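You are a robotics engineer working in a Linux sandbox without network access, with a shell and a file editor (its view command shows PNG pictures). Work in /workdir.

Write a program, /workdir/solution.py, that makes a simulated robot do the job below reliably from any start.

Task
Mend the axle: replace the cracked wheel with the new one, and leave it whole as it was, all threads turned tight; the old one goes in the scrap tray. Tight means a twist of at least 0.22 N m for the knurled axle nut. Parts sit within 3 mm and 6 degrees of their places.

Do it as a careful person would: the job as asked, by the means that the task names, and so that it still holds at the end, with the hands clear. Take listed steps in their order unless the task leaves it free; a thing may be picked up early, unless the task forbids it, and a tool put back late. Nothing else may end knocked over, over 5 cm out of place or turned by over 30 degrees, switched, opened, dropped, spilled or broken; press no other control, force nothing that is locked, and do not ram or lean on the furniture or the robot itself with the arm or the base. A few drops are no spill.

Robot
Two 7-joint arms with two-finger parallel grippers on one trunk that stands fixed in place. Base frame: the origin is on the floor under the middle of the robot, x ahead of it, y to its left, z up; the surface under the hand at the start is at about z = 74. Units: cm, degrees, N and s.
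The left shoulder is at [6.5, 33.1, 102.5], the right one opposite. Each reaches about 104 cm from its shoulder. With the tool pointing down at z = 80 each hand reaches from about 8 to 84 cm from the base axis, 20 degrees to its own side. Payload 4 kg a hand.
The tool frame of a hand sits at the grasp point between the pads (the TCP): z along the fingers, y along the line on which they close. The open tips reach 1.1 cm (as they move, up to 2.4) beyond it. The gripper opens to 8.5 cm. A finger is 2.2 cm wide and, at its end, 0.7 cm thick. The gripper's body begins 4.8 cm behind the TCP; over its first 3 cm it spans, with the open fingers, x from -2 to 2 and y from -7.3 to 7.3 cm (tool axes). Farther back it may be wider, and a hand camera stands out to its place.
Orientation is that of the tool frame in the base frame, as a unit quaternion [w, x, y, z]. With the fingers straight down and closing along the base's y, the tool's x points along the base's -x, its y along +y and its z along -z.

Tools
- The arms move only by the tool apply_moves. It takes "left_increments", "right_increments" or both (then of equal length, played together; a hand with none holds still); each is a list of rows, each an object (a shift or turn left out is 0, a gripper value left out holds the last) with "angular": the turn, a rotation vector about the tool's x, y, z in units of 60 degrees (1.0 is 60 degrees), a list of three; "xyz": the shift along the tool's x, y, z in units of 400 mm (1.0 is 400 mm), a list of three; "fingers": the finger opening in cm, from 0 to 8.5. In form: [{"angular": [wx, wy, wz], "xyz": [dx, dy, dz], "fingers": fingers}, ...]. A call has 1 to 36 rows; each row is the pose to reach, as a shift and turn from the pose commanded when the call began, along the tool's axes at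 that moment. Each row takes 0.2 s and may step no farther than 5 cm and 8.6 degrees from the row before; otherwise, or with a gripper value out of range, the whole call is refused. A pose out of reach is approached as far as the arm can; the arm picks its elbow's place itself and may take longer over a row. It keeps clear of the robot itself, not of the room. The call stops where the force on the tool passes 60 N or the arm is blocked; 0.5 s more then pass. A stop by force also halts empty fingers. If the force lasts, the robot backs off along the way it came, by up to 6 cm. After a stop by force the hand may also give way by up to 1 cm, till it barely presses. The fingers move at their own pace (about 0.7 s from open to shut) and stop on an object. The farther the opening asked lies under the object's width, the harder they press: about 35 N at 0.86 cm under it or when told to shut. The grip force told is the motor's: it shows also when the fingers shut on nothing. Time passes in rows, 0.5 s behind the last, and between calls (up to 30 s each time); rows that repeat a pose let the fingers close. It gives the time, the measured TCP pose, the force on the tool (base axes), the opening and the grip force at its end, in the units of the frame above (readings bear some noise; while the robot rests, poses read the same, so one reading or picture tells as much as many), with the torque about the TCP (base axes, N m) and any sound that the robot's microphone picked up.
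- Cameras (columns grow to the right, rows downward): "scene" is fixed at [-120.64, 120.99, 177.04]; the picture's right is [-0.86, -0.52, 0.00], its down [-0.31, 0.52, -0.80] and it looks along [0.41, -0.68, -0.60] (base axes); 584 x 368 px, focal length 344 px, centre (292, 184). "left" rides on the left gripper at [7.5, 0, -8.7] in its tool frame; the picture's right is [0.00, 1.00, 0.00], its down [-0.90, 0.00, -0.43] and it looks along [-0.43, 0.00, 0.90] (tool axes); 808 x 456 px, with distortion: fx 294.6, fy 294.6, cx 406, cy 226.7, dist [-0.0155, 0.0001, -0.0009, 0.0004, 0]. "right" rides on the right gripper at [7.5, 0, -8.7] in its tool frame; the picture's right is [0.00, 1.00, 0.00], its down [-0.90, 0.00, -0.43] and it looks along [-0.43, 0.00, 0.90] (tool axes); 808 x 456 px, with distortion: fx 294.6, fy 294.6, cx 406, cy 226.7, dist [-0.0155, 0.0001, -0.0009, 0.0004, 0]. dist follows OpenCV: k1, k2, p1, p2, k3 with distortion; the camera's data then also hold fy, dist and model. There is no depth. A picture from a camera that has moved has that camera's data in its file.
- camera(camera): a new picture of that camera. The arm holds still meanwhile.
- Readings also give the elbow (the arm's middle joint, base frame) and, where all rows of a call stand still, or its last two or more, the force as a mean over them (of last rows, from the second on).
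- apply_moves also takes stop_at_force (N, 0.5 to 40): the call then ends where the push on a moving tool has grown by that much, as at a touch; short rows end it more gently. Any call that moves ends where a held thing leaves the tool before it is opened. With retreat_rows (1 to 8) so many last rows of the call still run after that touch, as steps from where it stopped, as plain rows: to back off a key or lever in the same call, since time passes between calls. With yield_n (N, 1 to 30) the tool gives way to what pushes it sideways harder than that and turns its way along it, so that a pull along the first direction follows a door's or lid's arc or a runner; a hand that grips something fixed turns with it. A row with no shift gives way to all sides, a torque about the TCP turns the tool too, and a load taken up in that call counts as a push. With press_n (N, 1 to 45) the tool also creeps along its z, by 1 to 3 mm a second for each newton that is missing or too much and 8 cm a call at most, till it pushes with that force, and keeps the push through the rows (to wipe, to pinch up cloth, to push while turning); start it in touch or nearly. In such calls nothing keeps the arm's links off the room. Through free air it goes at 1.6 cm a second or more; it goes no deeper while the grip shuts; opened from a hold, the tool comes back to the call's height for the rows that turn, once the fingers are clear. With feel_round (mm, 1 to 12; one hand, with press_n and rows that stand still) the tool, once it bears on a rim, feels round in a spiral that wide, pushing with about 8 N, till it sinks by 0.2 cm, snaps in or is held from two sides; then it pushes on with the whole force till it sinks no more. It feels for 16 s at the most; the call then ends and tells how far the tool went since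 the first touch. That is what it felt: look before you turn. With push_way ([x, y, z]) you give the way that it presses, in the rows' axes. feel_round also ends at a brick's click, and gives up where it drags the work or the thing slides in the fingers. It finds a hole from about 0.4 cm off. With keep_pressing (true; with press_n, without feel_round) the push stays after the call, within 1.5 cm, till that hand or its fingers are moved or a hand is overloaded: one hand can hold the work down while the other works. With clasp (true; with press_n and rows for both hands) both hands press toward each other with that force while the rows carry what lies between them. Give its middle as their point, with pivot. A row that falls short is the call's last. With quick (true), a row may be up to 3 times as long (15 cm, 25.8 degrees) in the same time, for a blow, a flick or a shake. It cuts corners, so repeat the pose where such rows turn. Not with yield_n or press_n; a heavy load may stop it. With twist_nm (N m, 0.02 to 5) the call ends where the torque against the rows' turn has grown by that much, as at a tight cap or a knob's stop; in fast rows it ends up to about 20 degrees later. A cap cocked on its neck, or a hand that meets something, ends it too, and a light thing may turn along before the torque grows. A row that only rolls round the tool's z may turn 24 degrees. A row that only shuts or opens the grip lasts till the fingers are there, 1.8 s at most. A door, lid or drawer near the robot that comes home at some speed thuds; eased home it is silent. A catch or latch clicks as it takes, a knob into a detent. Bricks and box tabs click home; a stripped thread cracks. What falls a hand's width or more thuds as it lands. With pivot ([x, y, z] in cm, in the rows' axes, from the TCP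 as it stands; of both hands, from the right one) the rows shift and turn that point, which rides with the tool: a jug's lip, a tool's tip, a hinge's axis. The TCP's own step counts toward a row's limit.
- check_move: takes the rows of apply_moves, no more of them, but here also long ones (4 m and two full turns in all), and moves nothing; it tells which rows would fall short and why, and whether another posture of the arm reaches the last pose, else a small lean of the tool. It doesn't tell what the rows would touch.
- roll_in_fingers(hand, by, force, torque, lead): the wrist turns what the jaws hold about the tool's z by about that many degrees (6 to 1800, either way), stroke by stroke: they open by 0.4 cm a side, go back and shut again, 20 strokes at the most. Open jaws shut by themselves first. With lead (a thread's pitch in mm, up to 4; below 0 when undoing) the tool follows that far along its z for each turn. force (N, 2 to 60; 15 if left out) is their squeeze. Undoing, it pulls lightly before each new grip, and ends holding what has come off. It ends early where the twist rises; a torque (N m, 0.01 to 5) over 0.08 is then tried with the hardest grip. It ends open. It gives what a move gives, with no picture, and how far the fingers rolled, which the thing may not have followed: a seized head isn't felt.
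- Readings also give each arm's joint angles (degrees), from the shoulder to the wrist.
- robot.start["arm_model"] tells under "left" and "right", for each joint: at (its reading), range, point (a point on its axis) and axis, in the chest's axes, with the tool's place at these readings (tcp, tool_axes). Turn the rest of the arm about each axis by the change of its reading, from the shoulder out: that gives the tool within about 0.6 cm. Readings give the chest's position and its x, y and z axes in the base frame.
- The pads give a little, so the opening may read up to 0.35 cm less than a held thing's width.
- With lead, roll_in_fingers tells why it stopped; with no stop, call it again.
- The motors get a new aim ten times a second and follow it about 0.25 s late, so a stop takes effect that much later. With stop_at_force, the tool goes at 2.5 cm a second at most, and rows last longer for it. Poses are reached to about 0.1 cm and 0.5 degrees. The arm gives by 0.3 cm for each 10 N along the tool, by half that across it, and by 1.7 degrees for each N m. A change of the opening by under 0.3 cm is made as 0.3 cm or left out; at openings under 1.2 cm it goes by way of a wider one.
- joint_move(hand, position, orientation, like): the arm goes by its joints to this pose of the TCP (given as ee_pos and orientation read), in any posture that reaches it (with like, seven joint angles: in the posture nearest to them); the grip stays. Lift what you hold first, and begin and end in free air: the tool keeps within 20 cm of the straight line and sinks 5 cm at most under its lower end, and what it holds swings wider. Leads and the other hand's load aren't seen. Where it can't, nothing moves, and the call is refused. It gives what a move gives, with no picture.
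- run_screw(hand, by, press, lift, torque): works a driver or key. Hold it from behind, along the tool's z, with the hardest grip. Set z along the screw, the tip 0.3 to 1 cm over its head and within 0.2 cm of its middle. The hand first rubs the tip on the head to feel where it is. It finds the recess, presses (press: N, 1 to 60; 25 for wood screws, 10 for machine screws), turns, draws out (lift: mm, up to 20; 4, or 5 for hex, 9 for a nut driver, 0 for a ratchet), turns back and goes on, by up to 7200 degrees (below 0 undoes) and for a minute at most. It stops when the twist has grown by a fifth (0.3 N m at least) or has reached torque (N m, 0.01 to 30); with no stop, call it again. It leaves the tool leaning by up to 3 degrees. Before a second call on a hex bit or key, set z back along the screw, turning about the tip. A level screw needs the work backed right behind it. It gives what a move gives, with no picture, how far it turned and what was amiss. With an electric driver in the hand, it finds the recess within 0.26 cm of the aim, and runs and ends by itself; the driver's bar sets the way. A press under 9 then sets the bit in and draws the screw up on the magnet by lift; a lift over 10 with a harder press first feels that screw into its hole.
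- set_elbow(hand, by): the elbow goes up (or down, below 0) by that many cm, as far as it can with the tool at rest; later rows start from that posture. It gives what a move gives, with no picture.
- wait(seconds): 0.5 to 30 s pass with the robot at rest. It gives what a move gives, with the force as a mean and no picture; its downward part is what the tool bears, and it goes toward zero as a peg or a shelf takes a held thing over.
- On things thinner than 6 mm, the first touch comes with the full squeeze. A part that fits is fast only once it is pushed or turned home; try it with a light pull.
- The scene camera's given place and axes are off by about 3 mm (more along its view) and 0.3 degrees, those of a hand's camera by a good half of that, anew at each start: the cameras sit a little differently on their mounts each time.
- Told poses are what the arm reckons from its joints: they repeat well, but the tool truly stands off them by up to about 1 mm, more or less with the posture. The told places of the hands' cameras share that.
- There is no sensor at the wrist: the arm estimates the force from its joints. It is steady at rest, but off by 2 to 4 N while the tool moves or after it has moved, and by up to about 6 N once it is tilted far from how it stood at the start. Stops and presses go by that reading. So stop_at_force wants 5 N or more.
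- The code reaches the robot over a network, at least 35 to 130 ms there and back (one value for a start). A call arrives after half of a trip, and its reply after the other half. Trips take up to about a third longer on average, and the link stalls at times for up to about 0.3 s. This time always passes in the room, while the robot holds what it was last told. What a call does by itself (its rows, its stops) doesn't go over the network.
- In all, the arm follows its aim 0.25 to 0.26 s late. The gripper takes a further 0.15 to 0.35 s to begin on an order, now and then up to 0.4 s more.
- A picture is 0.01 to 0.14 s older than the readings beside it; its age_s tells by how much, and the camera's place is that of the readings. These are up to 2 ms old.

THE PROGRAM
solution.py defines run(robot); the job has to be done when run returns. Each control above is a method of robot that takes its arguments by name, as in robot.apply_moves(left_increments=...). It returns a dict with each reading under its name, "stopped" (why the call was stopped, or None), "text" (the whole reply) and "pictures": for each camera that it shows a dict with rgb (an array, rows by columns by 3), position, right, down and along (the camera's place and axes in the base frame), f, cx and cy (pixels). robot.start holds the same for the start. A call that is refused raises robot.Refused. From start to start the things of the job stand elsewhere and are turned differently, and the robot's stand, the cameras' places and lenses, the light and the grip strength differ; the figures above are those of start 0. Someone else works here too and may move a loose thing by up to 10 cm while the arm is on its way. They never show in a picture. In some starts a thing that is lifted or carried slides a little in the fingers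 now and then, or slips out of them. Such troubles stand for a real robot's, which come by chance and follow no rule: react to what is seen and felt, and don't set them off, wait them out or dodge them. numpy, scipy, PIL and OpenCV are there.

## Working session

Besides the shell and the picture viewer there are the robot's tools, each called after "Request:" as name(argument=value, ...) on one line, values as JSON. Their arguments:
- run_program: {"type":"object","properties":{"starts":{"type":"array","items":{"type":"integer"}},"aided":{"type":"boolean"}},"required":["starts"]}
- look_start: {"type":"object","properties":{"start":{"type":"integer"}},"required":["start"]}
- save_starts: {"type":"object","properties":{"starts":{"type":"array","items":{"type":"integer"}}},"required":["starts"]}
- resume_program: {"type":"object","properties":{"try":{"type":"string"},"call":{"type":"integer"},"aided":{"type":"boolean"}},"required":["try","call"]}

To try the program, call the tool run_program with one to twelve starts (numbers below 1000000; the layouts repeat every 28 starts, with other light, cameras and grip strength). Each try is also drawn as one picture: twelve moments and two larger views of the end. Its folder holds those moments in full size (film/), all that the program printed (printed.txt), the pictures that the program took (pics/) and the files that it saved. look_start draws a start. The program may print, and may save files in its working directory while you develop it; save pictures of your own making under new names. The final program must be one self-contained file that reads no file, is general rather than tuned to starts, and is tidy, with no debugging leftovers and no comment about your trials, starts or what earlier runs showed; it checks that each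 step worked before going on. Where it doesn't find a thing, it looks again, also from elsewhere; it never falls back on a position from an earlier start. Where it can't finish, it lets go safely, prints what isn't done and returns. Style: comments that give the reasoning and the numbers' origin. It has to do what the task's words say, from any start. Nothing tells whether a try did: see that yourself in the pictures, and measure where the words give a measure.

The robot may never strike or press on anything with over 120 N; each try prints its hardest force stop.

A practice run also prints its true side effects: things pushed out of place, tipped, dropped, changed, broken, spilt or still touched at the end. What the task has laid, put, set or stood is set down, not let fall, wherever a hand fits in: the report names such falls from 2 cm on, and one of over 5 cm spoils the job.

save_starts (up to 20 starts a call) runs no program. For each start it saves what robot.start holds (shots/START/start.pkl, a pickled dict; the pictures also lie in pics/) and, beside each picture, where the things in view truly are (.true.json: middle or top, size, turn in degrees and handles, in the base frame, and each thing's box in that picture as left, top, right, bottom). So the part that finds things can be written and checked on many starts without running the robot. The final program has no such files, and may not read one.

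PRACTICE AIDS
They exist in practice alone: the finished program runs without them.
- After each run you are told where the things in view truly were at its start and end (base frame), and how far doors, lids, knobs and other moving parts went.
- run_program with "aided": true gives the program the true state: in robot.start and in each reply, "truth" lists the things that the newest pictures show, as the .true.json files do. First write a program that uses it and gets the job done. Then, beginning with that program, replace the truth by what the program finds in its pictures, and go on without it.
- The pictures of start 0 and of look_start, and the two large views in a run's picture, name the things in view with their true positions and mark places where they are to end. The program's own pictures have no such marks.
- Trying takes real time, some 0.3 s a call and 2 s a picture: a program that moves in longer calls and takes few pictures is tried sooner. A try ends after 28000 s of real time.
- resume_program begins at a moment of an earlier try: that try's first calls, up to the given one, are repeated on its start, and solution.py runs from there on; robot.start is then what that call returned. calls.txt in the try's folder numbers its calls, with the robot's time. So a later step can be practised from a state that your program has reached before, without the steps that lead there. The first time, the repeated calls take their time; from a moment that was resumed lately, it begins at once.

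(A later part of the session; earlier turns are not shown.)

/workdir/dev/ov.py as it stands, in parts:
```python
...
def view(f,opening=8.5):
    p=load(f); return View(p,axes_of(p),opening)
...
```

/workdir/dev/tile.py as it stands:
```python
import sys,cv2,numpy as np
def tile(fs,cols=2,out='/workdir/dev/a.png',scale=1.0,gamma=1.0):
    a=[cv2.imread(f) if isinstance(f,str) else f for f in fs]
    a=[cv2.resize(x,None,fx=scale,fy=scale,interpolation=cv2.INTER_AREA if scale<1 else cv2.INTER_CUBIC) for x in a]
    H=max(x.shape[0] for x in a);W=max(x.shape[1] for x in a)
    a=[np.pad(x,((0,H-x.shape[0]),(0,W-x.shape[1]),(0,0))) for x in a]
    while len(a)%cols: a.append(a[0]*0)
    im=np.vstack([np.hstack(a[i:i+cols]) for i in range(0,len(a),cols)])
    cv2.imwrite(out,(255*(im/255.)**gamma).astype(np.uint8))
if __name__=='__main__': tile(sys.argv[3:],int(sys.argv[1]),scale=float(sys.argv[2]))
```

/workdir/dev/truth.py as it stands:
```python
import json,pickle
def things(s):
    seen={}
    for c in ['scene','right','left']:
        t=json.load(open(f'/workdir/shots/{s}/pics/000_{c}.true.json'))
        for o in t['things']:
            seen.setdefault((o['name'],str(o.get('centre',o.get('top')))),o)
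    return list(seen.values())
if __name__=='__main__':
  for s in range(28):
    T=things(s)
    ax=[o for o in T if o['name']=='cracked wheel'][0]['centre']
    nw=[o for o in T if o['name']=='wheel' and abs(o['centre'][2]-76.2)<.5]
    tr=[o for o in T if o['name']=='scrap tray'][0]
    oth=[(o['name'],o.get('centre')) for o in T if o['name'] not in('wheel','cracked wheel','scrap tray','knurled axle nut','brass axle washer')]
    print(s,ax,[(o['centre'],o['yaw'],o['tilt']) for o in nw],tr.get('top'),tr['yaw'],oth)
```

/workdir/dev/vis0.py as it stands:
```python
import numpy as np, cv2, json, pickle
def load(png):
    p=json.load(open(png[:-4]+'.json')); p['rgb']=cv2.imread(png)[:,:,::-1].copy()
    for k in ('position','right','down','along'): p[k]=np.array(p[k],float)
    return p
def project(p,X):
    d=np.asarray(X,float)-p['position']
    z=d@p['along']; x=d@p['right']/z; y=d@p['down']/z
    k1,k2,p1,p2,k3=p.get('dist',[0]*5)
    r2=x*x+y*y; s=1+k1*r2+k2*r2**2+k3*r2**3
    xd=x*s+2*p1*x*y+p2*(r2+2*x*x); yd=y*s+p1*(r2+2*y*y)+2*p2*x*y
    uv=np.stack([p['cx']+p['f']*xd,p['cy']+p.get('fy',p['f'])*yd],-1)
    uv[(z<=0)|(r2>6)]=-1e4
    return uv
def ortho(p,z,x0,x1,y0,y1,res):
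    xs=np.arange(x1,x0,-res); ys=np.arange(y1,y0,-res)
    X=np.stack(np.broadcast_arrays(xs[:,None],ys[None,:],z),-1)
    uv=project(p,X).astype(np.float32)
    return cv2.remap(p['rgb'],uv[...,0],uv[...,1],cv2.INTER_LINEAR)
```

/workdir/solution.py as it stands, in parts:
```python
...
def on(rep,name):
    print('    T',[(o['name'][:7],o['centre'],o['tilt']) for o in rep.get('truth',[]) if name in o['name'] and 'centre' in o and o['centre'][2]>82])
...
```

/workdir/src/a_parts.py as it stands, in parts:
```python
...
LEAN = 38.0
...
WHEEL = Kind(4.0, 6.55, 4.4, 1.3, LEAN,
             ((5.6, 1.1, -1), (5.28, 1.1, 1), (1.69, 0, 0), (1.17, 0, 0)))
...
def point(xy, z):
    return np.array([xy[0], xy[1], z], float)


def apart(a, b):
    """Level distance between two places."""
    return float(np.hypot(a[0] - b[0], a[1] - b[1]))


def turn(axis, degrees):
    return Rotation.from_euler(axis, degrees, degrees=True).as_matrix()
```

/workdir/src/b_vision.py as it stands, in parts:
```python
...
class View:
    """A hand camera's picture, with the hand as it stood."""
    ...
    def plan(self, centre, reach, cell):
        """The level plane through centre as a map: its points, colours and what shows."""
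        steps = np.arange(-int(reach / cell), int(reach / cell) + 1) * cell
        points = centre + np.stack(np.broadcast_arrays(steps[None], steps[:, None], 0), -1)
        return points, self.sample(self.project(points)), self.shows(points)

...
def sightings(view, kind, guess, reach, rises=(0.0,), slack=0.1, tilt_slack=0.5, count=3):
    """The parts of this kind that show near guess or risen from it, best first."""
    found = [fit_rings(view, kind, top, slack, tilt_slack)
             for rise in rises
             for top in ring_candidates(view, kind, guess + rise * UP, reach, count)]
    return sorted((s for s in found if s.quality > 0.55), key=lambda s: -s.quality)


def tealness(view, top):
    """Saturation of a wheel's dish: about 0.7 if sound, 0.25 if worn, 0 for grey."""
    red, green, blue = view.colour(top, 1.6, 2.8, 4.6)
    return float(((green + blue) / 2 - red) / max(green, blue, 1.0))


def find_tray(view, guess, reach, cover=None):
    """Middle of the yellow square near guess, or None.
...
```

View /workdir/dev/a.png

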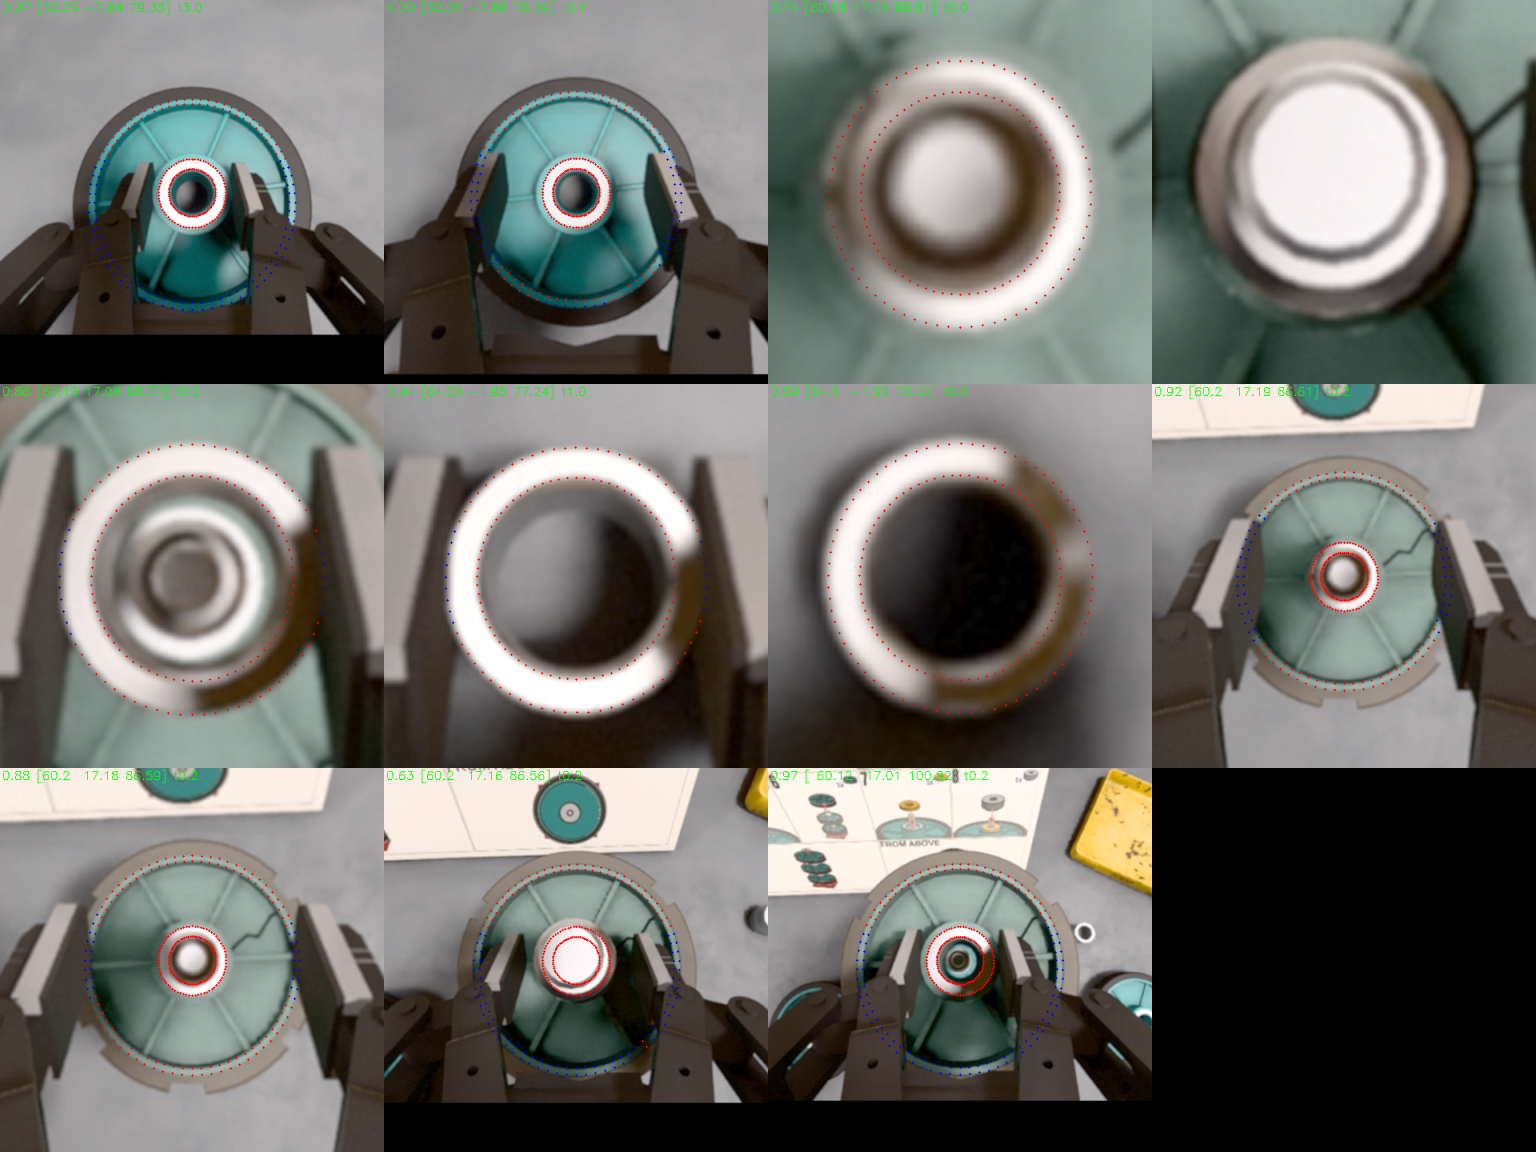

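```bash
cd /workdir; cat > src/c_hand.py <<'EOF'

# ---------------------------------------------------------------- moving


class Setback(Exception):
    """A step went wrong in a way that a fresh look and another try may mend."""


class Halt(Exception):
    """The job can't go on."""


def attitude(azimuth, lean=0.0, roll=0.0):
    """Tool axes: fingers down and leaning toward azimuth, with the camera on that side."""
    return turn("z", azimuth) @ turn("y", -lean) @ np.diag([1.0, -1.0, -1.0]) @ turn("z", roll)


def row(shift=(0, 0, 0), swing=(0, 0, 0), **fingers):
    """A row of apply_moves from cm and degrees."""
    return {"xyz": [float(s) / 40 for s in shift],
            "angular": [float(s) / 60 for s in swing], **fingers}


class Hand:
    """One arm with its latest readings."""

    def __init__(self, robot, side):
        self.robot = robot
        self.side = side
        self.outward = 1 if side == "left" else -1
        # The camera's true place less its told one, in tool axes, for each lean.
        self.trim = {0.0: np.zeros(3), LEAN: np.zeros(3)}
        self.trim_in_use = np.zeros(3)
        self.read(robot.start)

    def read(self, reply):
        def reading(name):
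            return np.array(reply[f"{self.side}_{name}"], float)

        self.position = reading("ee_pos")
        self.axes = Rotation.from_quat(np.roll(reading("orientation"), -1)).as_matrix()
        self.opening = float(reading("gripper_width"))
        self.force = reading("ft_force")
        self.torque = reading("torque")
        self.stopped = reply.get("stopped")

    def play(self, rows, **options):
        self.read(self.robot.apply_moves(**{f"{self.side}_increments": rows}, **options))

    def look(self):
        picture = self.robot.camera(camera=self.side)["pictures"][self.side]
        lean = LEAN if self.axes[2, 2] > -np.cos(np.radians(LEAN / 2)) else 0.0
        return View(picture, self.axes, self.opening, self.trim[lean])

    def go(self, position, axes=None, fingers=None):
        """Through free air in a straight line, easing in and out."""
        shift = self.axes.T @ (position - self.position)
        swing = np.zeros(3) if axes is None else np.degrees(
            Rotation.from_matrix(self.axes.T @ axes).as_rotvec())
        # The eased path peaks at 1.5 times its mean speed; a row may be 5 cm and 8.6 degrees.
        count = int(1.5 * max(np.linalg.norm(shift) / 4.8, np.linalg.norm(swing) / 8.3)) + 2
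        times = np.arange(1, count + 1) / count
        grip = {} if fingers is None else {"fingers": fingers}
        self.play([row(shift * s, swing * s, **grip) for s in times ** 2 * (3 - 2 * times)])
        if self.stopped or np.linalg.norm(position - self.position) > 1.0:
            raise Setback(f"the {self.side} arm fell short: {self.stopped or 'out of reach'}")
EOF
cat > dev/harness.py <<'EOF'

# ---- development harness
import time as _time, pickle as _pickle, traceback as _tb
class _Guard(BaseException): pass
class _Proxy:
    def __init__(s,r):
        s.r=r; s.start=r.start; s.Refused=r.Refused; s.n=0; s.t0=_time.time(); s.last=r.start
    def __getattr__(s,name):
        f=getattr(s.r,name)
        def call(**kw):
            s.n+=1
            if s.n>900: raise _Guard('call guard')
            rep=f(**kw); s.last=rep
            if name=='camera': _log('  #%d pic %s'%(s.n,kw['camera']),_tr(rep))
            elif name in('apply_moves','wait'):
                h='left' if 'left_increments' in kw else 'right' if 'right_increments' in kw else s.h
                s.h=h
                rows=kw.get(h+'_increments',[])
                opts={k:v for k,v in kw.items() if 'increments' not in k}
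                _log('  #%d t%.0f %s n%d %s'%(s.n,rep['clock'],h[0],len(rows),opts or ''),rep[h+'_ee_pos'],'F',rep[h+'_ft_force'],'T',rep[h+'_torque'],'w',rep[h+'_gripper_width'],'J',[int(j) for j in rep[h+'_joint angles']],'STOP '+rep['stopped'] if rep['stopped'] else '',*_extra(rep))
            return rep
        return call
_LOG=[]
def _log(*a): _LOG.append(' '.join(str(x) for x in a))
_print=print
def print(*a): _log(*a); _print(*a)
def _extra(rep):
    return [l for l in rep['text'].split('\n') if l and not l.startswith(('left','right','chest','clock','truth'))][1:]
def _tr(rep):
    return ' | '.join('%s %s t%s'%(o['name'].split()[-1] if 'cracked' not in o['name'] else 'CR',o.get('centre',o.get('top')),o.get('tilt')) for o in rep.get('truth',[]) if any(k in o['name'] for k in('nut','washer','spacer','wheel','tray')))
_run=run
def run(robot):
    p=_Proxy(robot)
    try: _run(p)
    except BaseException:
        print(_tb.format_exc())
    _print('calls',p.n,'real %.0f'%(_time.time()-p.t0))
    open('log.txt','w').write('\n'.join(_LOG)+'\n')
EOF
cat > dev/x_over.py <<'EOF'

def run(robot):
    hands=[Hand(robot,s) for s in ('left','right')]
    for h in hands:
        goal=np.array([42,25*h.outward,112.])
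        h.go((h.position+goal)/2,attitude(0,0,90*h.outward))
        h.go(goal,attitude(0,LEAN))
    for h in hands: h.look()
EOF
cat src/a_parts.py src/b_vision.py src/c_hand.py dev/x_over.py dev/harness.py > solution.py
```

```text
(no output)
```

Request:
run_program(starts=[0,2,4,6,9,11,15,16,18,21,24,25], aided=true)

```text
start 0: the program ran to its end; ended at 18 s after 6 calls; force stops 0; side effects: none; picture: runs/012_start0/film.png
truly, at the start (base frame, cm): wheel middle [60.0, 17.0, 77.8], turned -90.0 degrees; wheel middle [50.6, 36.4, 76.2], turned 62.0 degrees; wheel middle [60.0, 17.0, 91.0], turned -90.0 degrees; brass axle washer middle [60.0, 17.0, 93.4], turned -90.0 degrees; knurled axle nut middle [60.0, 17.0, 94.5], turned -90.0 degrees; cracked wheel middle [60.0, 17.0, 84.4], turned -90.0 degrees; scrap tray top [81.0, -13.6, 74.4], turned -117.0 degrees
truly, at the end (base frame, cm): wheel middle [60.0, 17.0, 77.8], turned -90.0 degrees; wheel middle [50.6, 36.4, 76.2], turned 62.0 degrees; wheel middle [60.0, 17.0, 91.0], turned -90.0 degrees; brass axle washer middle [60.0, 17.0, 93.4], turned -90.0 degrees; knurled axle nut middle [60.0, 17.0, 94.5], turned -90.0 degrees; cracked wheel middle [60.0, 17.0, 84.4], turned -90.0 degrees; scrap tray top [81.0, -13.6, 74.4], turned -117.0 degrees
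calls 6 real 7

start 2: the program ran to its end; ended at 17 s after 6 calls; force stops 0; side effects: none; picture: runs/012_start2/film.png
truly, at the start (base frame, cm): wheel middle [65.0, -8.0, 77.8], turned -90.0 degrees; wheel middle [68.9, 26.0, 76.2], turned 75.0 degrees; wheel middle [65.0, -8.0, 91.0], turned -90.0 degrees; brass axle washer middle [65.0, -8.0, 93.4], turned -90.0 degrees; knurled axle nut middle [65.0, -8.0, 94.5], turned -90.0 degrees; cracked wheel middle [65.0, -8.0, 84.4], turned -90.0 degrees; scrap tray top [88.5, -27.6, 74.4], turned -92.0 degrees
truly, at the end (base frame, cm): wheel middle [65.0, -8.0, 77.8], turned -90.0 degrees; wheel middle [68.9, 26.0, 76.2], turned 75.0 degrees; wheel middle [65.0, -8.0, 91.0], turned -90.0 degrees; brass axle washer middle [65.0, -8.0, 93.4], turned -90.0 degrees; knurled axle nut middle [65.0, -8.0, 94.5], turned -90.0 degrees; cracked wheel middle [65.0, -8.0, 84.4], turned -90.0 degrees; scrap tray top [88.5, -27.6, 74.4], turned -92.0 degrees; blue clutch puck middle [60.5, 40.5, 75.9], turned -180.0 degrees
calls 6 real 9

start 4: the program ran to its end; ended at 17 s after 6 calls; force stops 0; side effects: none; picture: runs/012_start4/film.png
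truly, at the start (base frame, cm): wheel middle [60.0, 7.0, 77.8], turned -90.0 degrees; wheel middle [47.9, 26.7, 76.2], turned 66.0 degrees; wheel middle [60.0, 7.0, 91.0], turned -90.0 degrees; brass axle washer middle [60.0, 7.0, 93.4], turned -90.0 degrees; knurled axle nut middle [60.0, 7.0, 94.5], turned -90.0 degrees; cracked wheel middle [60.0, 7.0, 84.4], turned -90.0 degrees; scrap tray top [65.3, -27.3, 74.4], turned -115.0 degrees; scrap tray middle [65.3, -27.3, 75.4], turned -115.0 degrees
truly, at the end (base frame, cm): wheel middle [60.0, 7.0, 77.8], turned -90.0 degrees; wheel middle [47.9, 26.7, 76.2], turned 66.0 degrees; wheel middle [60.0, 7.0, 91.0], turned -90.0 degrees; brass axle washer middle [60.0, 7.0, 93.4], turned -90.0 degrees; knurled axle nut middle [60.0, 7.0, 94.5], turned -90.0 degrees; cracked wheel middle [60.0, 7.0, 84.4], turned -90.0 degrees; scrap tray top [65.3, -27.3, 74.4], turned -115.0 degrees; scrap tray middle [65.3, -27.3, 75.4], turned -115.0 degrees
calls 6 real 8

start 6: the program ran to its end; ended at 18 s after 6 calls; force stops 0; side effects: none; picture: runs/012_start6/film.png
truly, at the start (base frame, cm): wheel middle [60.0, -3.0, 77.8], turned -90.0 degrees; wheel middle [62.6, 29.0, 76.2], turned 174.0 degrees; wheel middle [60.0, -3.0, 91.0], turned -90.0 degrees; knurled axle nut middle [60.0, -3.0, 94.5], turned -90.0 degrees; cracked wheel middle [60.0, -3.0, 84.4], turned -90.0 degrees; scrap tray top [68.4, -34.2, 74.4], turned -99.0 degrees
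truly, at the end (base frame, cm): wheel middle [60.0, -3.0, 77.8], turned -90.0 degrees; wheel middle [62.6, 29.0, 76.2], turned 174.0 degrees; wheel middle [60.0, -3.0, 91.0], turned -90.0 degrees; brass axle washer middle [60.0, -3.0, 93.4], turned -90.0 degrees; knurled axle nut middle [60.0, -3.0, 94.5], turned -90.0 degrees; cracked wheel middle [60.0, -3.0, 84.4], turned -90.0 degrees; scrap tray top [68.4, -34.2, 74.4], turned -99.0 degrees; blue clutch puck middle [55.5, 45.5, 75.9], turned -180.0 degrees
calls 6 real 12

start 9: the program ran to its end; ended at 17 s after 6 calls; force stops 0; side effects: none; picture: runs/012_start9/film.png
truly, at the start (base frame, cm): wheel middle [60.0, -13.0, 77.8], turned -90.0 degrees; wheel middle [63.6, 9.3, 76.2], turned 158.0 degrees; wheel middle [60.0, -13.0, 91.0], turned -90.0 degrees; brass axle washer middle [60.0, -13.0, 93.4], turned -90.0 degrees; knurled axle nut middle [60.0, -13.0, 94.5], turned -90.0 degrees; cracked wheel middle [60.0, -13.0, 84.4], turned -90.0 degrees; scrap tray top [67.2, -38.8, 74.4], turned -120.0 degrees
truly, at the end (base frame, cm): wheel middle [60.0, -13.0, 77.8], turned -90.0 degrees; wheel middle [63.6, 9.3, 76.2], turned 158.0 degrees; wheel middle [60.0, -13.0, 91.0], turned -90.0 degrees; brass axle washer middle [60.0, -13.0, 93.4], turned -90.0 degrees; knurled axle nut middle [60.0, -13.0, 94.5], turned -90.0 degrees; cracked wheel middle [60.0, -13.0, 84.4], turned -90.0 degrees; scrap tray top [67.2, -38.8, 74.4], turned -120.0 degrees; blue clutch puck middle [55.5, 35.5, 75.9], turned -180.0 degrees; blue clutch puck middle [55.5, 40.3, 75.9], turned -180.0 degrees; red clutch puck middle [55.5, 45.1, 75.9], turned -180.0 degrees
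calls 6 real 9

start 11: the program ran to its end; ended at 17 s after 6 calls; force stops 0; side effects: none; picture: runs/012_start11/film.png
truly, at the start (base frame, cm): wheel middle [60.0, -13.0, 77.8], turned -90.0 degrees; wheel middle [64.9, 15.4, 76.2], turned 171.0 degrees; wheel middle [60.0, -13.0, 91.0], turned -90.0 degrees; brass axle washer middle [60.0, -13.0, 93.4], turned -90.0 degrees; knurled axle nut middle [60.0, -13.0, 94.5], turned -90.0 degrees; cracked wheel middle [60.0, -13.0, 84.4], turned -90.0 degrees; scrap tray top [82.7, -30.3, 74.4], turned -109.0 degrees
truly, at the end (base frame, cm): wheel middle [60.0, -13.0, 77.8], turned -90.0 degrees; wheel middle [64.9, 15.4, 76.2], turned 171.0 degrees; wheel middle [60.0, -13.0, 91.0], turned -90.0 degrees; brass axle washer middle [60.0, -13.0, 93.4], turned -90.0 degrees; knurled axle nut middle [60.0, -13.0, 94.5], turned -90.0 degrees; cracked wheel middle [60.0, -13.0, 84.4], turned -90.0 degrees; scrap tray top [82.7, -30.3, 74.4], turned -109.0 degrees; blue clutch puck middle [55.5, 35.5, 75.9], turned -180.0 degrees; blue clutch puck middle [55.5, 40.3, 75.9], turned -180.0 degrees; red clutch puck middle [55.5, 45.1, 75.9], turned -180.0 degrees
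calls 6 real 6

start 15: the program ran to its end; ended at 17 s after 6 calls; force stops 0; side effects: none; picture: runs/012_start15/film.png
truly, at the start (base frame, cm): wheel middle [60.0, -3.0, 77.8], turned -90.0 degrees; wheel middle [68.4, 14.6, 76.2], turned -143.0 degrees; wheel middle [60.0, -3.0, 91.0], turned -90.0 degrees; brass axle washer middle [60.0, -3.0, 93.4], turned -90.0 degrees; knurled axle nut middle [60.0, -3.0, 94.5], turned -90.0 degrees; cracked wheel middle [60.0, -3.0, 84.4], turned -90.0 degrees; scrap tray top [61.3, -32.3, 74.4], turned -114.0 degrees
truly, at the end (base frame, cm): wheel middle [60.0, -3.0, 77.8], turned -90.0 degrees; wheel middle [68.4, 14.6, 76.2], turned -143.0 degrees; wheel middle [60.0, -3.0, 91.0], turned -90.0 degrees; brass axle washer middle [60.0, -3.0, 93.4], turned -90.0 degrees; knurled axle nut middle [60.0, -3.0, 94.5], turned -90.0 degrees; cracked wheel middle [60.0, -3.0, 84.4], turned -90.0 degrees; scrap tray top [61.3, -32.3, 74.4], turned -114.0 degrees; scrap tray middle [61.3, -32.3, 75.4], turned -114.0 degrees; blue clutch puck middle [55.5, 45.5, 75.9], turned -180.0 degrees
calls 6 real 6

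start 16: the program ran to its end; ended at 17 s after 6 calls; force stops 0; side effects: none; picture: runs/012_start16/film.png
truly, at the start (base frame, cm): wheel middle [60.0, 17.0, 77.8], turned -90.0 degrees; wheel middle [57.0, 32.4, 76.2], turned 177.0 degrees; wheel middle [60.0, 17.0, 91.0], turned -90.0 degrees; brass axle washer middle [60.0, 17.0, 93.4], turned -90.0 degrees; knurled axle nut middle [60.0, 17.0, 94.5], turned -90.0 degrees; cracked wheel middle [60.0, 17.0, 84.4], turned -90.0 degrees; scrap tray top [84.3, -11.2, 74.4], turned -51.0 degrees
truly, at the end (base frame, cm): wheel middle [60.0, 17.0, 77.8], turned -90.0 degrees; wheel middle [57.0, 32.4, 76.2], turned 177.0 degrees; wheel middle [60.0, 17.0, 91.0], turned -90.0 degrees; brass axle washer middle [60.0, 17.0, 93.4], turned -90.0 degrees; knurled axle nut middle [60.0, 17.0, 94.5], turned -90.0 degrees; cracked wheel middle [60.0, 17.0, 84.4], turned -90.0 degrees; scrap tray top [84.3, -11.2, 74.4], turned -51.0 degrees
calls 6 real 6

start 18: the program ran to its end; ended at 17 s after 6 calls; force stops 0; side effects: none; picture: runs/012_start18/film.png
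truly, at the start (base frame, cm): wheel middle [65.0, -8.0, 77.8], turned -90.0 degrees; wheel middle [55.8, 9.8, 76.2], turned 33.0 degrees; wheel middle [65.0, -8.0, 91.0], turned -90.0 degrees; brass axle washer middle [65.0, -8.0, 93.4], turned -90.0 degrees; knurled axle nut middle [65.0, -8.0, 94.5], turned -90.0 degrees; cracked wheel middle [65.0, -8.0, 84.4], turned -90.0 degrees; scrap tray top [66.8, -28.7, 74.4], turned -104.0 degrees
truly, at the end (base frame, cm): wheel middle [65.0, -8.0, 77.8], turned -90.0 degrees; wheel middle [55.8, 9.8, 76.2], turned 33.0 degrees; wheel middle [65.0, -8.0, 91.0], turned -90.0 degrees; brass axle washer middle [65.0, -8.0, 93.4], turned -90.0 degrees; knurled axle nut middle [65.0, -8.0, 94.5], turned -90.0 degrees; cracked wheel middle [65.0, -8.0, 84.4], turned -90.0 degrees; scrap tray top [66.8, -28.7, 74.4], turned -104.0 degrees; blue clutch puck middle [60.5, 40.5, 75.9], turned -180.0 degrees
calls 6 real 7

start 21: the program ran to its end; ended at 17 s after 6 calls; force stops 0; side effects: none; picture: runs/012_start21/film.png
truly, at the start (base frame, cm): wheel middle [60.0, -13.0, 77.8], turned -90.0 degrees; wheel middle [66.9, 21.0, 76.2], turned 173.0 degrees; wheel middle [60.0, -13.0, 91.0], turned -90.0 degrees; brass axle washer middle [60.0, -13.0, 93.4], turned -90.0 degrees; knurled axle nut middle [60.0, -13.0, 94.5], turned -90.0 degrees; cracked wheel middle [60.0, -13.0, 84.4], turned -90.0 degrees; scrap tray top [64.1, -32.9, 74.4], turned -91.0 degrees
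truly, at the end (base frame, cm): wheel middle [60.0, -13.0, 77.8], turned -90.0 degrees; wheel middle [66.9, 21.0, 76.2], turned 173.0 degrees; wheel middle [60.0, -13.0, 91.0], turned -90.0 degrees; brass axle washer middle [60.0, -13.0, 93.4], turned -90.0 degrees; knurled axle nut middle [60.0, -13.0, 94.5], turned -90.0 degrees; cracked wheel middle [60.0, -13.0, 84.4], turned -90.0 degrees; scrap tray top [64.1, -32.9, 74.4], turned -91.0 degrees; blue clutch puck middle [55.5, 35.5, 75.9], turned -180.0 degrees; blue clutch puck middle [55.5, 40.3, 75.9], turned -180.0 degrees; red clutch puck middle [55.5, 45.1, 75.9], turned -180.0 degrees; scrap tray middle [64.1, -32.9, 75.4], turned -91.0 degrees
calls 6 real 7

start 24: the program ran to its end; ended at 18 s after 6 calls; force stops 0; side effects: none; picture: runs/012_start24/film.png
truly, at the start (base frame, cm): wheel middle [70.0, 27.0, 77.8], turned -90.0 degrees; wheel middle [60.3, 45.3, 76.2], turned 117.0 degrees; wheel middle [70.0, 27.0, 91.0], turned -90.0 degrees; brass axle washer middle [70.0, 27.0, 93.4], turned -90.0 degrees; knurled axle nut middle [70.0, 27.0, 94.5], turned -90.0 degrees; cracked wheel middle [70.0, 27.0, 84.4], turned -90.0 degrees; scrap tray top [91.1, -0.8, 74.4], turned -99.0 degrees
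truly, at the end (base frame, cm): wheel middle [70.0, 27.0, 77.8], turned -90.0 degrees; wheel middle [60.3, 45.3, 76.2], turned 117.0 degrees; wheel middle [70.0, 27.0, 91.0], turned -90.0 degrees; brass axle washer middle [70.0, 27.0, 93.4], turned -90.0 degrees; knurled axle nut middle [70.0, 27.0, 94.5], turned -90.0 degrees; cracked wheel middle [70.0, 27.0, 84.4], turned -90.0 degrees; scrap tray top [91.1, -0.8, 74.4], turned -99.0 degrees
calls 6 real 8

start 25: the program ran to its end; ended at 17 s after 6 calls; force stops 0; side effects: none; picture: runs/012_start25/film.png
truly, at the start (base frame, cm): wheel middle [65.0, 2.0, 77.8], turned -90.0 degrees; wheel middle [76.6, 25.7, 76.2], turned 71.0 degrees; wheel middle [65.0, 2.0, 91.0], turned -90.0 degrees; brass axle washer middle [65.0, 2.0, 93.4], turned -90.0 degrees; knurled axle nut middle [65.0, 2.0, 94.5], turned -90.0 degrees; cracked wheel middle [65.0, 2.0, 84.4], turned -90.0 degrees; scrap tray top [71.5, -20.4, 74.4], turned -114.0 degrees
truly, at the end (base frame, cm): wheel middle [65.0, 2.0, 77.8], turned -90.0 degrees; wheel middle [76.6, 25.7, 76.2], turned 71.0 degrees; wheel middle [65.0, 2.0, 91.0], turned -90.0 degrees; brass axle washer middle [65.0, 2.0, 93.4], turned -90.0 degrees; knurled axle nut middle [65.0, 2.0, 94.5], turned -90.0 degrees; cracked wheel middle [65.0, 2.0, 84.4], turned -90.0 degrees; scrap tray top [71.5, -20.4, 74.4], turned -114.0 degrees
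calls 6 real 6
```

```bash
cd /workdir; ls runs; cat runs/*_start24/log.txt; ls runs/*_start24 runs/*_start24/pics
```

```text
003_start0
004_start0
005_start0
006_start0
007_start0
008_start0
009_start0
010_start0
011_start0
012_start0
012_start11
012_start15
012_start16
012_start18
012_start2
012_start21
012_start24
012_start25
012_start4
012_start6
012_start9
  #1 t4 l n18  [41.41, 30.44, 111.73] F [-0.7, -0.3, 0.5] T [-0.05, -0.09, -0.19] w 8.5 J [120, -12, 104, 89, 12, 88, 74] 
  #2 t9 l n19  [41.96, 25.01, 112.0] F [0.0, 0.6, 1.1] T [-0.08, 0.14, -0.18] w 8.5 J [43, -17, 12, 118, 30, 47, -44] 
  #3 t13 r n18  [43.92, -14.41, 114.07] F [1.3, -1.0, 0.2] T [0.06, 0.21, 0.02] w 8.5 J [32, 14, 9, 71, -2, 93, 66] 
  #4 t18 r n19  [41.96, -24.99, 112.06] F [0.8, 0.3, -1.1] T [-0.01, 0.07, -0.07] w 8.5 J [20, -16, -3, 118, 19, 44, -33] 
  #5 pic left wheel [70.0, 27.0, 77.8] t0 | wheel [60.3, 45.3, 76.2] t0 | wheel [70.0, 27.0, 91.0] t0 | washer [70.0, 27.0, 93.4] t0 | nut [70.0, 27.0, 94.5] t0 | CR [70.0, 27.0, 84.4] t0 | tray [91.1, -0.8, 74.4] tNone
  #6 pic right wheel [70.0, 27.0, 77.8] t0 | wheel [60.3, 45.3, 76.2] t0 | wheel [70.0, 27.0, 91.0] t0 | washer [70.0, 27.0, 93.4] t0 | nut [70.0, 27.0, 94.5] t0 | CR [70.0, 27.0, 84.4] t0 | tray [91.1, -0.8, 74.4] tNone
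runs/012_start24:
calls.txt
film
film.png
log.txt
pics
printed.txt
solution.py

runs/012_start24/pics:
000_left.json
000_left.png
000_right.json
000_right.png
000_scene.json
000_scene.png
007_left.json
007_left.png
008_right.json
008_right.png
```

```bash
cd /workdir; python3 dev/tile.py 3 0.62 $(for s in 0 9 16 18 24 25; do ls runs/012_start$s/pics/007_left.png runs/012_start$s/pics/008_right.png; done); for s in 0 2 9 16; do cat runs/012_start$s/log.txt | cut -c1-170 | head -4; done
```

```text
  #1 t4 l n18  [36.11, 23.75, 118.19] F [0.7, 0.7, -0.3] T [-0.15, 0.1, 0.1] w 8.52 J [62, 0, 45, 82, 0, 98, 72] 
  #2 t9 l n19  [41.95, 25.02, 112.05] F [1.1, 1.6, 1.2] T [-0.13, 0.16, -0.15] w 8.52 J [36, -17, 7, 118, 26, 46, -40] 
  #3 t13 r n18  [43.7, -16.36, 111.82] F [1.2, 1.4, -1.1] T [-0.12, 0.25, -0.07] w 8.52 J [19, 13, -5, 77, 1, 88, 65] 
  #4 t17 r n19  [41.93, -24.96, 112.01] F [-0.2, 2.2, 0.2] T [-0.2, 0.03, -0.18] w 8.52 J [1, -17, -15, 117, 9, 42, -23] 
  #1 t4 l n18  [42.72, 20.14, 111.83] F [0.8, -2.3, -0.5] T [0.45, 0.13, -0.11] w 8.52 J [4, 11, -18, 81, 3, 88, 67] 
  #2 t9 l n19  [41.93, 25.06, 111.9] F [-0.7, -0.7, -1.1] T [-0.03, -0.23, -0.03] w 8.52 J [-15, -19, -26, 117, 0, 41, -11] 
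  #3 t13 r n18  [37.2, -21.96, 116.99] F [-0.2, 1.8, 0.5] T [-0.17, -0.05, 0.08] w 8.52 J [24, 2, 5, 81, 0, 96, 71] 
  #4 t17 r n19  [42.04, -24.97, 111.98] F [-0.5, 0.9, 1.7] T [0.07, -0.13, 0.07] w 8.52 J [3, -17, -14, 118, 10, 42, -24] 
  #1 t4 l n18  [47.93, 15.73, 113.14] F [1.9, 0.2, -1.4] T [-0.07, 0.19, 0.08] w 8.51 J [23, 19, 1, 67, 0, 93, 68] 
  #2 t9 l n19  [42.08, 24.98, 111.91] F [1.4, 1.8, -0.2] T [-0.33, 0.18, -0.18] w 8.51 J [11, -16, -9, 118, 15, 42, -29] 
  #3 t13 r n18  [40.42, -24.83, 112.96] F [-0.1, 0.6, 0.1] T [-0.17, 0.19, 0.05] w 8.51 J [-36, 12, -61, 83, 11, 90, 65] 
  #4 t17 r n19  [42.01, -25.0, 112.0] F [-1.0, 0.8, -2.1] T [-0.29, -0.35, 0.04] w 8.51 J [-62, -34, -42, 117, -40, 55, 30] 
  #1 t4 l n18  [36.68, 22.91, 116.14] F [-1.0, -0.7, -0.4] T [0.14, -0.05, -0.01] w 8.51 J [30, 1, 12, 84, 0, 94, 72] 
  #2 t9 l n19  [42.02, 25.01, 112.0] F [1.4, -1.2, -1.2] T [-0.02, 0.19, 0.15] w 8.51 J [9, -16, -10, 118, 14, 43, -28] 
  #3 t13 r n18  [43.75, -15.74, 111.83] F [-1.4, 0.3, 0.0] T [-0.02, -0.11, -0.08] w 8.51 J [26, 13, 3, 77, 0, 88, 66] 
  #4 t17 r n19  [42.02, -24.97, 111.94] F [-0.6, 1.5, 1.3] T [-0.04, -0.05, -0.23] w 8.51 J [12, -16, -8, 118, 15, 43, -29] 
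```

View /workdir/dev/a.png

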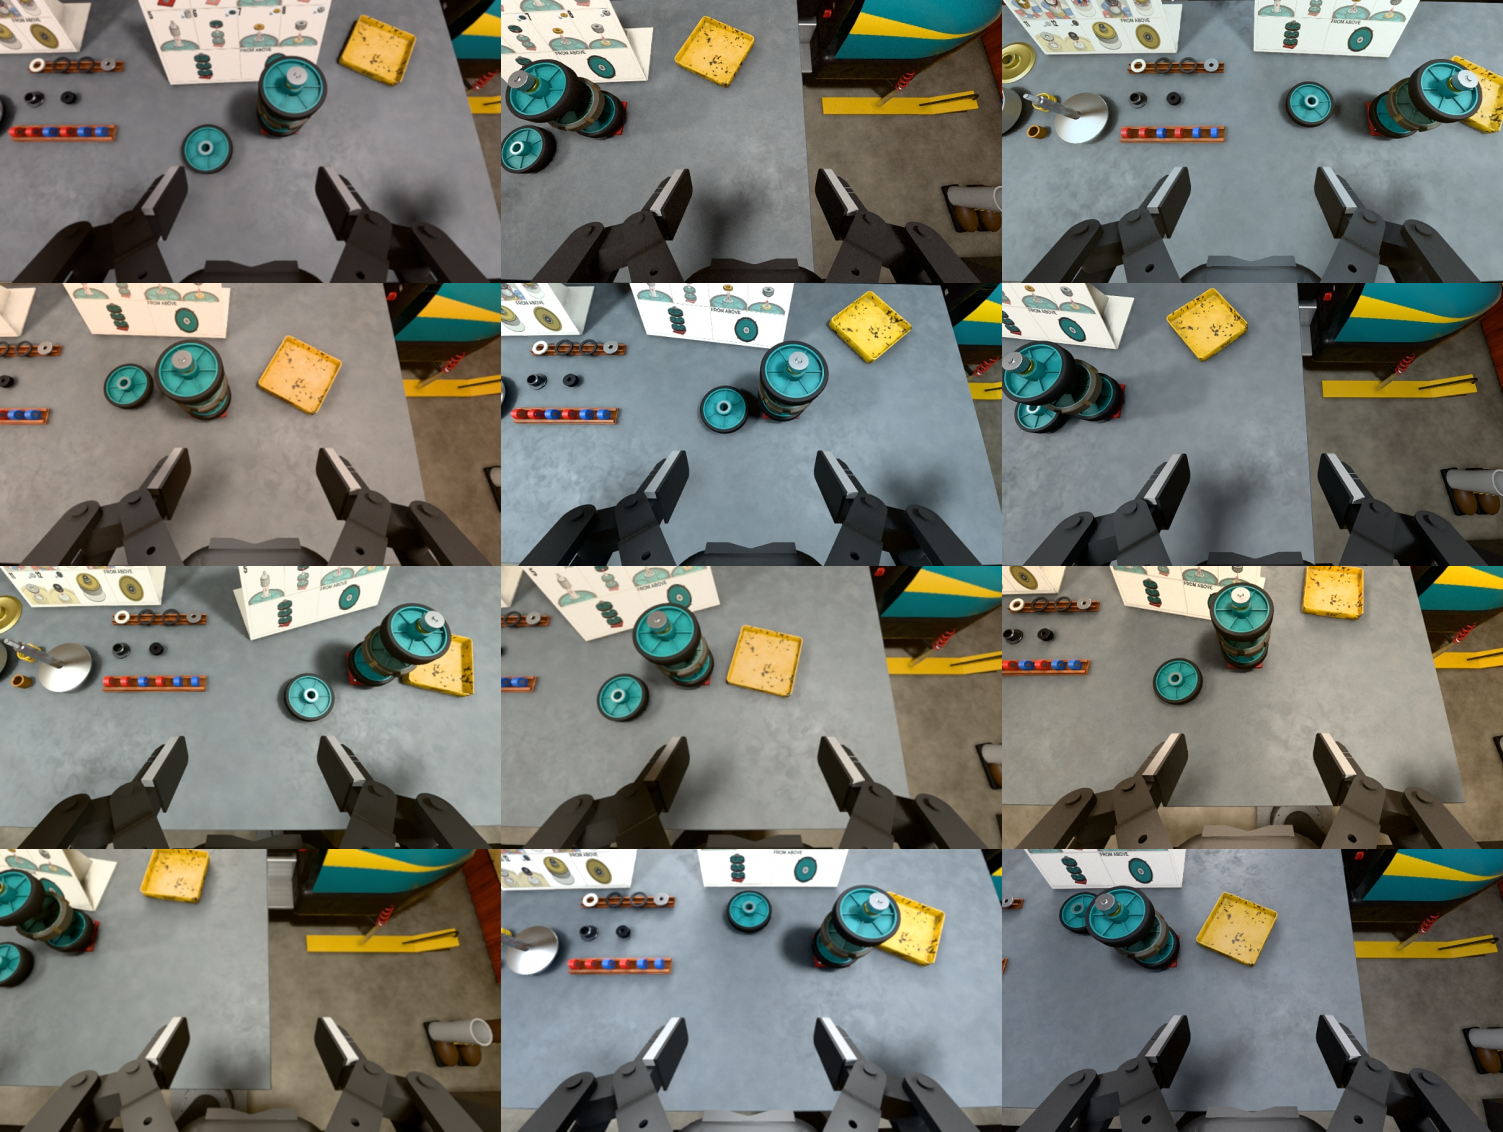

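```bash
cd /workdir; cat > dev/t_over.py <<'EOF'
exec(open('/workdir/dev/ov.py').read())
from truth import things
for s in [0,2,4,6,9,11,15,16,18,21,24,25]:
    T=things(s)
    ax=[o for o in T if o['name']=='cracked wheel'][0]['centre']
    nw=[o for o in T if o['name']=='wheel' and abs(o['centre'][2]-76.2)<.5][0]['centre']
    tr=[o for o in T if o['name']=='scrap tray'][0]; tr=tr.get('top',tr.get('centre'))
    out=[]; t=time.time()
    for h,f in (('left','007_left'),('right','008_right')):
        v=view(f'/workdir/runs/012_start{s}/pics/{f}.png')
        for z,true in ((93.2,ax),(78.4,nw)):
            S=sightings(v,WHEEL,point((62,v.origin[1]/2),z),40,slack=.3,count=6)
            out.append(h[0]+str(z)+str([(round(apart(x.top,true),1),round(x.quality,2),round(tealness(v,x.top),2)) for x in S]))
        p=find_tray(v,np.array([70,-15.]),35)
        out.append('tray '+('-' if p is None else '%.1f'%apart(p,tr)))
    print(s,*out,'%.1fs'%(time.time()-t))
EOF
python3 dev/t_over.py
```

```text
0 l93.2[(0.3, 0.59, 0.51)] l78.4[(0.3, 0.81, 0.61)] tray 0.7 r93.2[(0.0, 0.74, 0.7)] r78.4[] tray 0.5 2.5s
2 l93.2[(0.3, 0.65, 0.56)] l78.4[(0.4, 0.86, 0.73)] tray 4.6 r93.2[(0.4, 0.74, 0.66)] r78.4[(0.3, 0.63, 0.72)] tray 0.6 2.8s
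4 l93.2[(0.1, 0.73, 0.5)] l78.4[(0.1, 1.0, 0.54)] tray 1.3 r93.2[(0.2, 0.7, 0.62)] r78.4[] tray 0.3 2.8s
6 l93.2[(0.1, 0.7, 0.44)] l78.4[(0.1, 0.85, 0.63)] tray - r93.2[(0.2, 0.72, 0.66)] r78.4[] tray - 2.7s
9 l93.2[(0.2, 0.76, 0.55)] l78.4[(0.3, 0.95, 0.61)] tray 9.3 r93.2[(0.2, 0.77, 0.54)] r78.4[(0.2, 0.78, 0.58)] tray 0.4 2.2s
11 l93.2[(0.1, 0.73, 0.61)] l78.4[(0.2, 0.9, 0.71)] tray 1.6 r93.2[(0.1, 0.56, 0.66)] r78.4[(0.3, 0.72, 0.63)] tray 0.1 2.4s
15 l93.2[(0.3, 0.64, 0.48)] l78.4[(0.2, 0.66, 0.61)] tray 0.5 r93.2[(0.2, 0.76, 0.63)] r78.4[] tray 0.6 2.6s
16 l93.2[(0.2, 0.74, 0.61)] l78.4[(0.2, 0.9, 0.7)] tray 0.9 r93.2[(0.3, 0.59, 0.69)] r78.4[] tray 0.4 2.7s
18 l93.2[(0.0, 0.68, 0.55)] l78.4[(0.1, 0.93, 0.44)] tray - r93.2[(0.2, 0.72, 0.65)] r78.4[(0.2, 0.92, 0.57)] tray 0.2 2.7s
21 l93.2[(0.3, 0.66, 0.61)] l78.4[(0.3, 0.7, 0.7)] tray - r93.2[(0.3, 0.74, 0.67)] r78.4[(0.5, 0.89, 0.65)] tray 0.3 2.7s
24 l93.2[(0.5, 0.72, 0.5)] l78.4[(0.5, 0.89, 0.64)] tray 1.9 r93.2[] r78.4[] tray 2.0 2.8s
25 l93.2[(0.2, 0.67, 0.55)] l78.4[(0.4, 0.72, 0.74)] tray - r93.2[(0.2, 0.75, 0.72)] r78.4[] tray 0.3 3.1s
```

```bash
cd /workdir; python3 dev/tile.py 2 0.8 runs/012_start6/pics/00[78]*.png runs/012_start15/pics/00[78]*.png; cat > dev/t_traycol.py <<'EOF'
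exec(open('/workdir/dev/ov.py').read())
from truth import things
for s in range(28):
    T=things(s)
    tr=[o for o in T if o['name']=='scrap tray'][0]; tr=tr.get('top',tr.get('centre'))
    import os
    f=f'/workdir/runs/012_start{s}/pics/008_right.png'
    if not os.path.exists(f): f=f'/workdir/shots/{s}/pics/000_right.png'
    v=view(f)
    P,C,S=v.plan(point(tr,74.4),6,0.3); c=np.median(C[S],0) if S.any() else np.ones(3)
    P,C,S=v.plan(np.array([50,-5,74.]),8,0.3); b=np.median(C[S],0)
    y=lambda c:(min(c[0],c[1])-c[2])/c[0]
    print(s,f[9:13],c.round(),b.round(),'%.2f %.2f norm %.2f'%(y(c),y(b),y(c/b)), 'g/r %.2f'%(c[1]/c[0]))
EOF
python3 dev/t_traycol.py
```

```text
0 runs [247. 197.  90.] [135. 138. 138.] 0.43 -0.02 norm 0.42 g/r 0.80
1 shot [229. 185.  97.] [126. 130. 135.] 0.38 -0.07 norm 0.39 g/r 0.81
2 runs [247. 209. 127.] [139. 149. 152.] 0.33 -0.09 norm 0.32 g/r 0.85
3 shot [235. 193. 115.] [145. 148. 143.] 0.33 0.01 norm 0.31 g/r 0.82
4 runs [254. 212. 113.] [151. 150. 146.] 0.39 0.03 norm 0.38 g/r 0.83
5 shot [255. 234. 126.] [168. 170. 170.] 0.42 -0.01 norm 0.42 g/r 0.92
6 runs [220. 194. 141.] [132. 140. 141.] 0.24 -0.06 norm 0.23 g/r 0.88
7 shot [254. 214. 113.] [156. 159. 155.] 0.39 0.00 norm 0.37 g/r 0.84
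8 shot [254. 237. 152.] [191. 193. 189.] 0.34 0.01 norm 0.32 g/r 0.93
9 runs [252. 192. 117.] [141. 131. 121.] 0.30 0.07 norm 0.28 g/r 0.76
10 shot [254. 209. 106.] [145. 148. 144.] 0.41 0.00 norm 0.38 g/r 0.82
11 runs [254. 213.  93.] [139. 144. 150.] 0.47 -0.08 norm 0.47 g/r 0.84
12 shot [254. 232. 142.] [179. 178. 173.] 0.35 0.03 norm 0.34 g/r 0.91
13 shot [239. 202. 136.] [169. 172. 172.] 0.27 -0.02 norm 0.27 g/r 0.84
14 shot [251. 219. 131.] [131. 144. 146.] 0.35 -0.11 norm 0.33 g/r 0.87
15 runs [254. 221. 147.] [152. 153. 151.] 0.29 0.01 norm 0.28 g/r 0.87
16 runs [244. 201.  87.] [131. 140. 145.] 0.47 -0.11 norm 0.44 g/r 0.82
17 shot [254. 227. 149.] [178. 182. 185.] 0.31 -0.04 norm 0.31 g/r 0.89
18 runs [243. 197. 119.] [147. 149. 144.] 0.32 0.02 norm 0.30 g/r 0.81
19 shot [238. 186. 102.] [144. 141. 136.] 0.35 0.04 norm 0.34 g/r 0.78
20 shot [240. 195. 125.] [126. 127. 126.] 0.29 0.00 norm 0.29 g/r 0.81
21 runs [227. 186.  87.] [119. 126. 132.] 0.44 -0.11 norm 0.43 g/r 0.82
22 shot [244. 198. 110.] [128. 132. 132.] 0.36 -0.02 norm 0.35 g/r 0.81
23 shot [238. 191. 104.] [113. 115. 109.] 0.37 0.03 norm 0.34 g/r 0.80
24 runs [254. 208. 122.] [159. 163. 156.] 0.34 0.02 norm 0.31 g/r 0.82
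25 runs [220. 182. 101.] [114. 122. 132.] 0.37 -0.16 norm 0.38 g/r 0.83
26 shot [250. 208. 133.] [145. 146. 138.] 0.30 0.05 norm 0.26 g/r 0.83
27 shot [227. 195. 103.] [122. 134. 139.] 0.40 -0.14 norm 0.38 g/r 0.86
```

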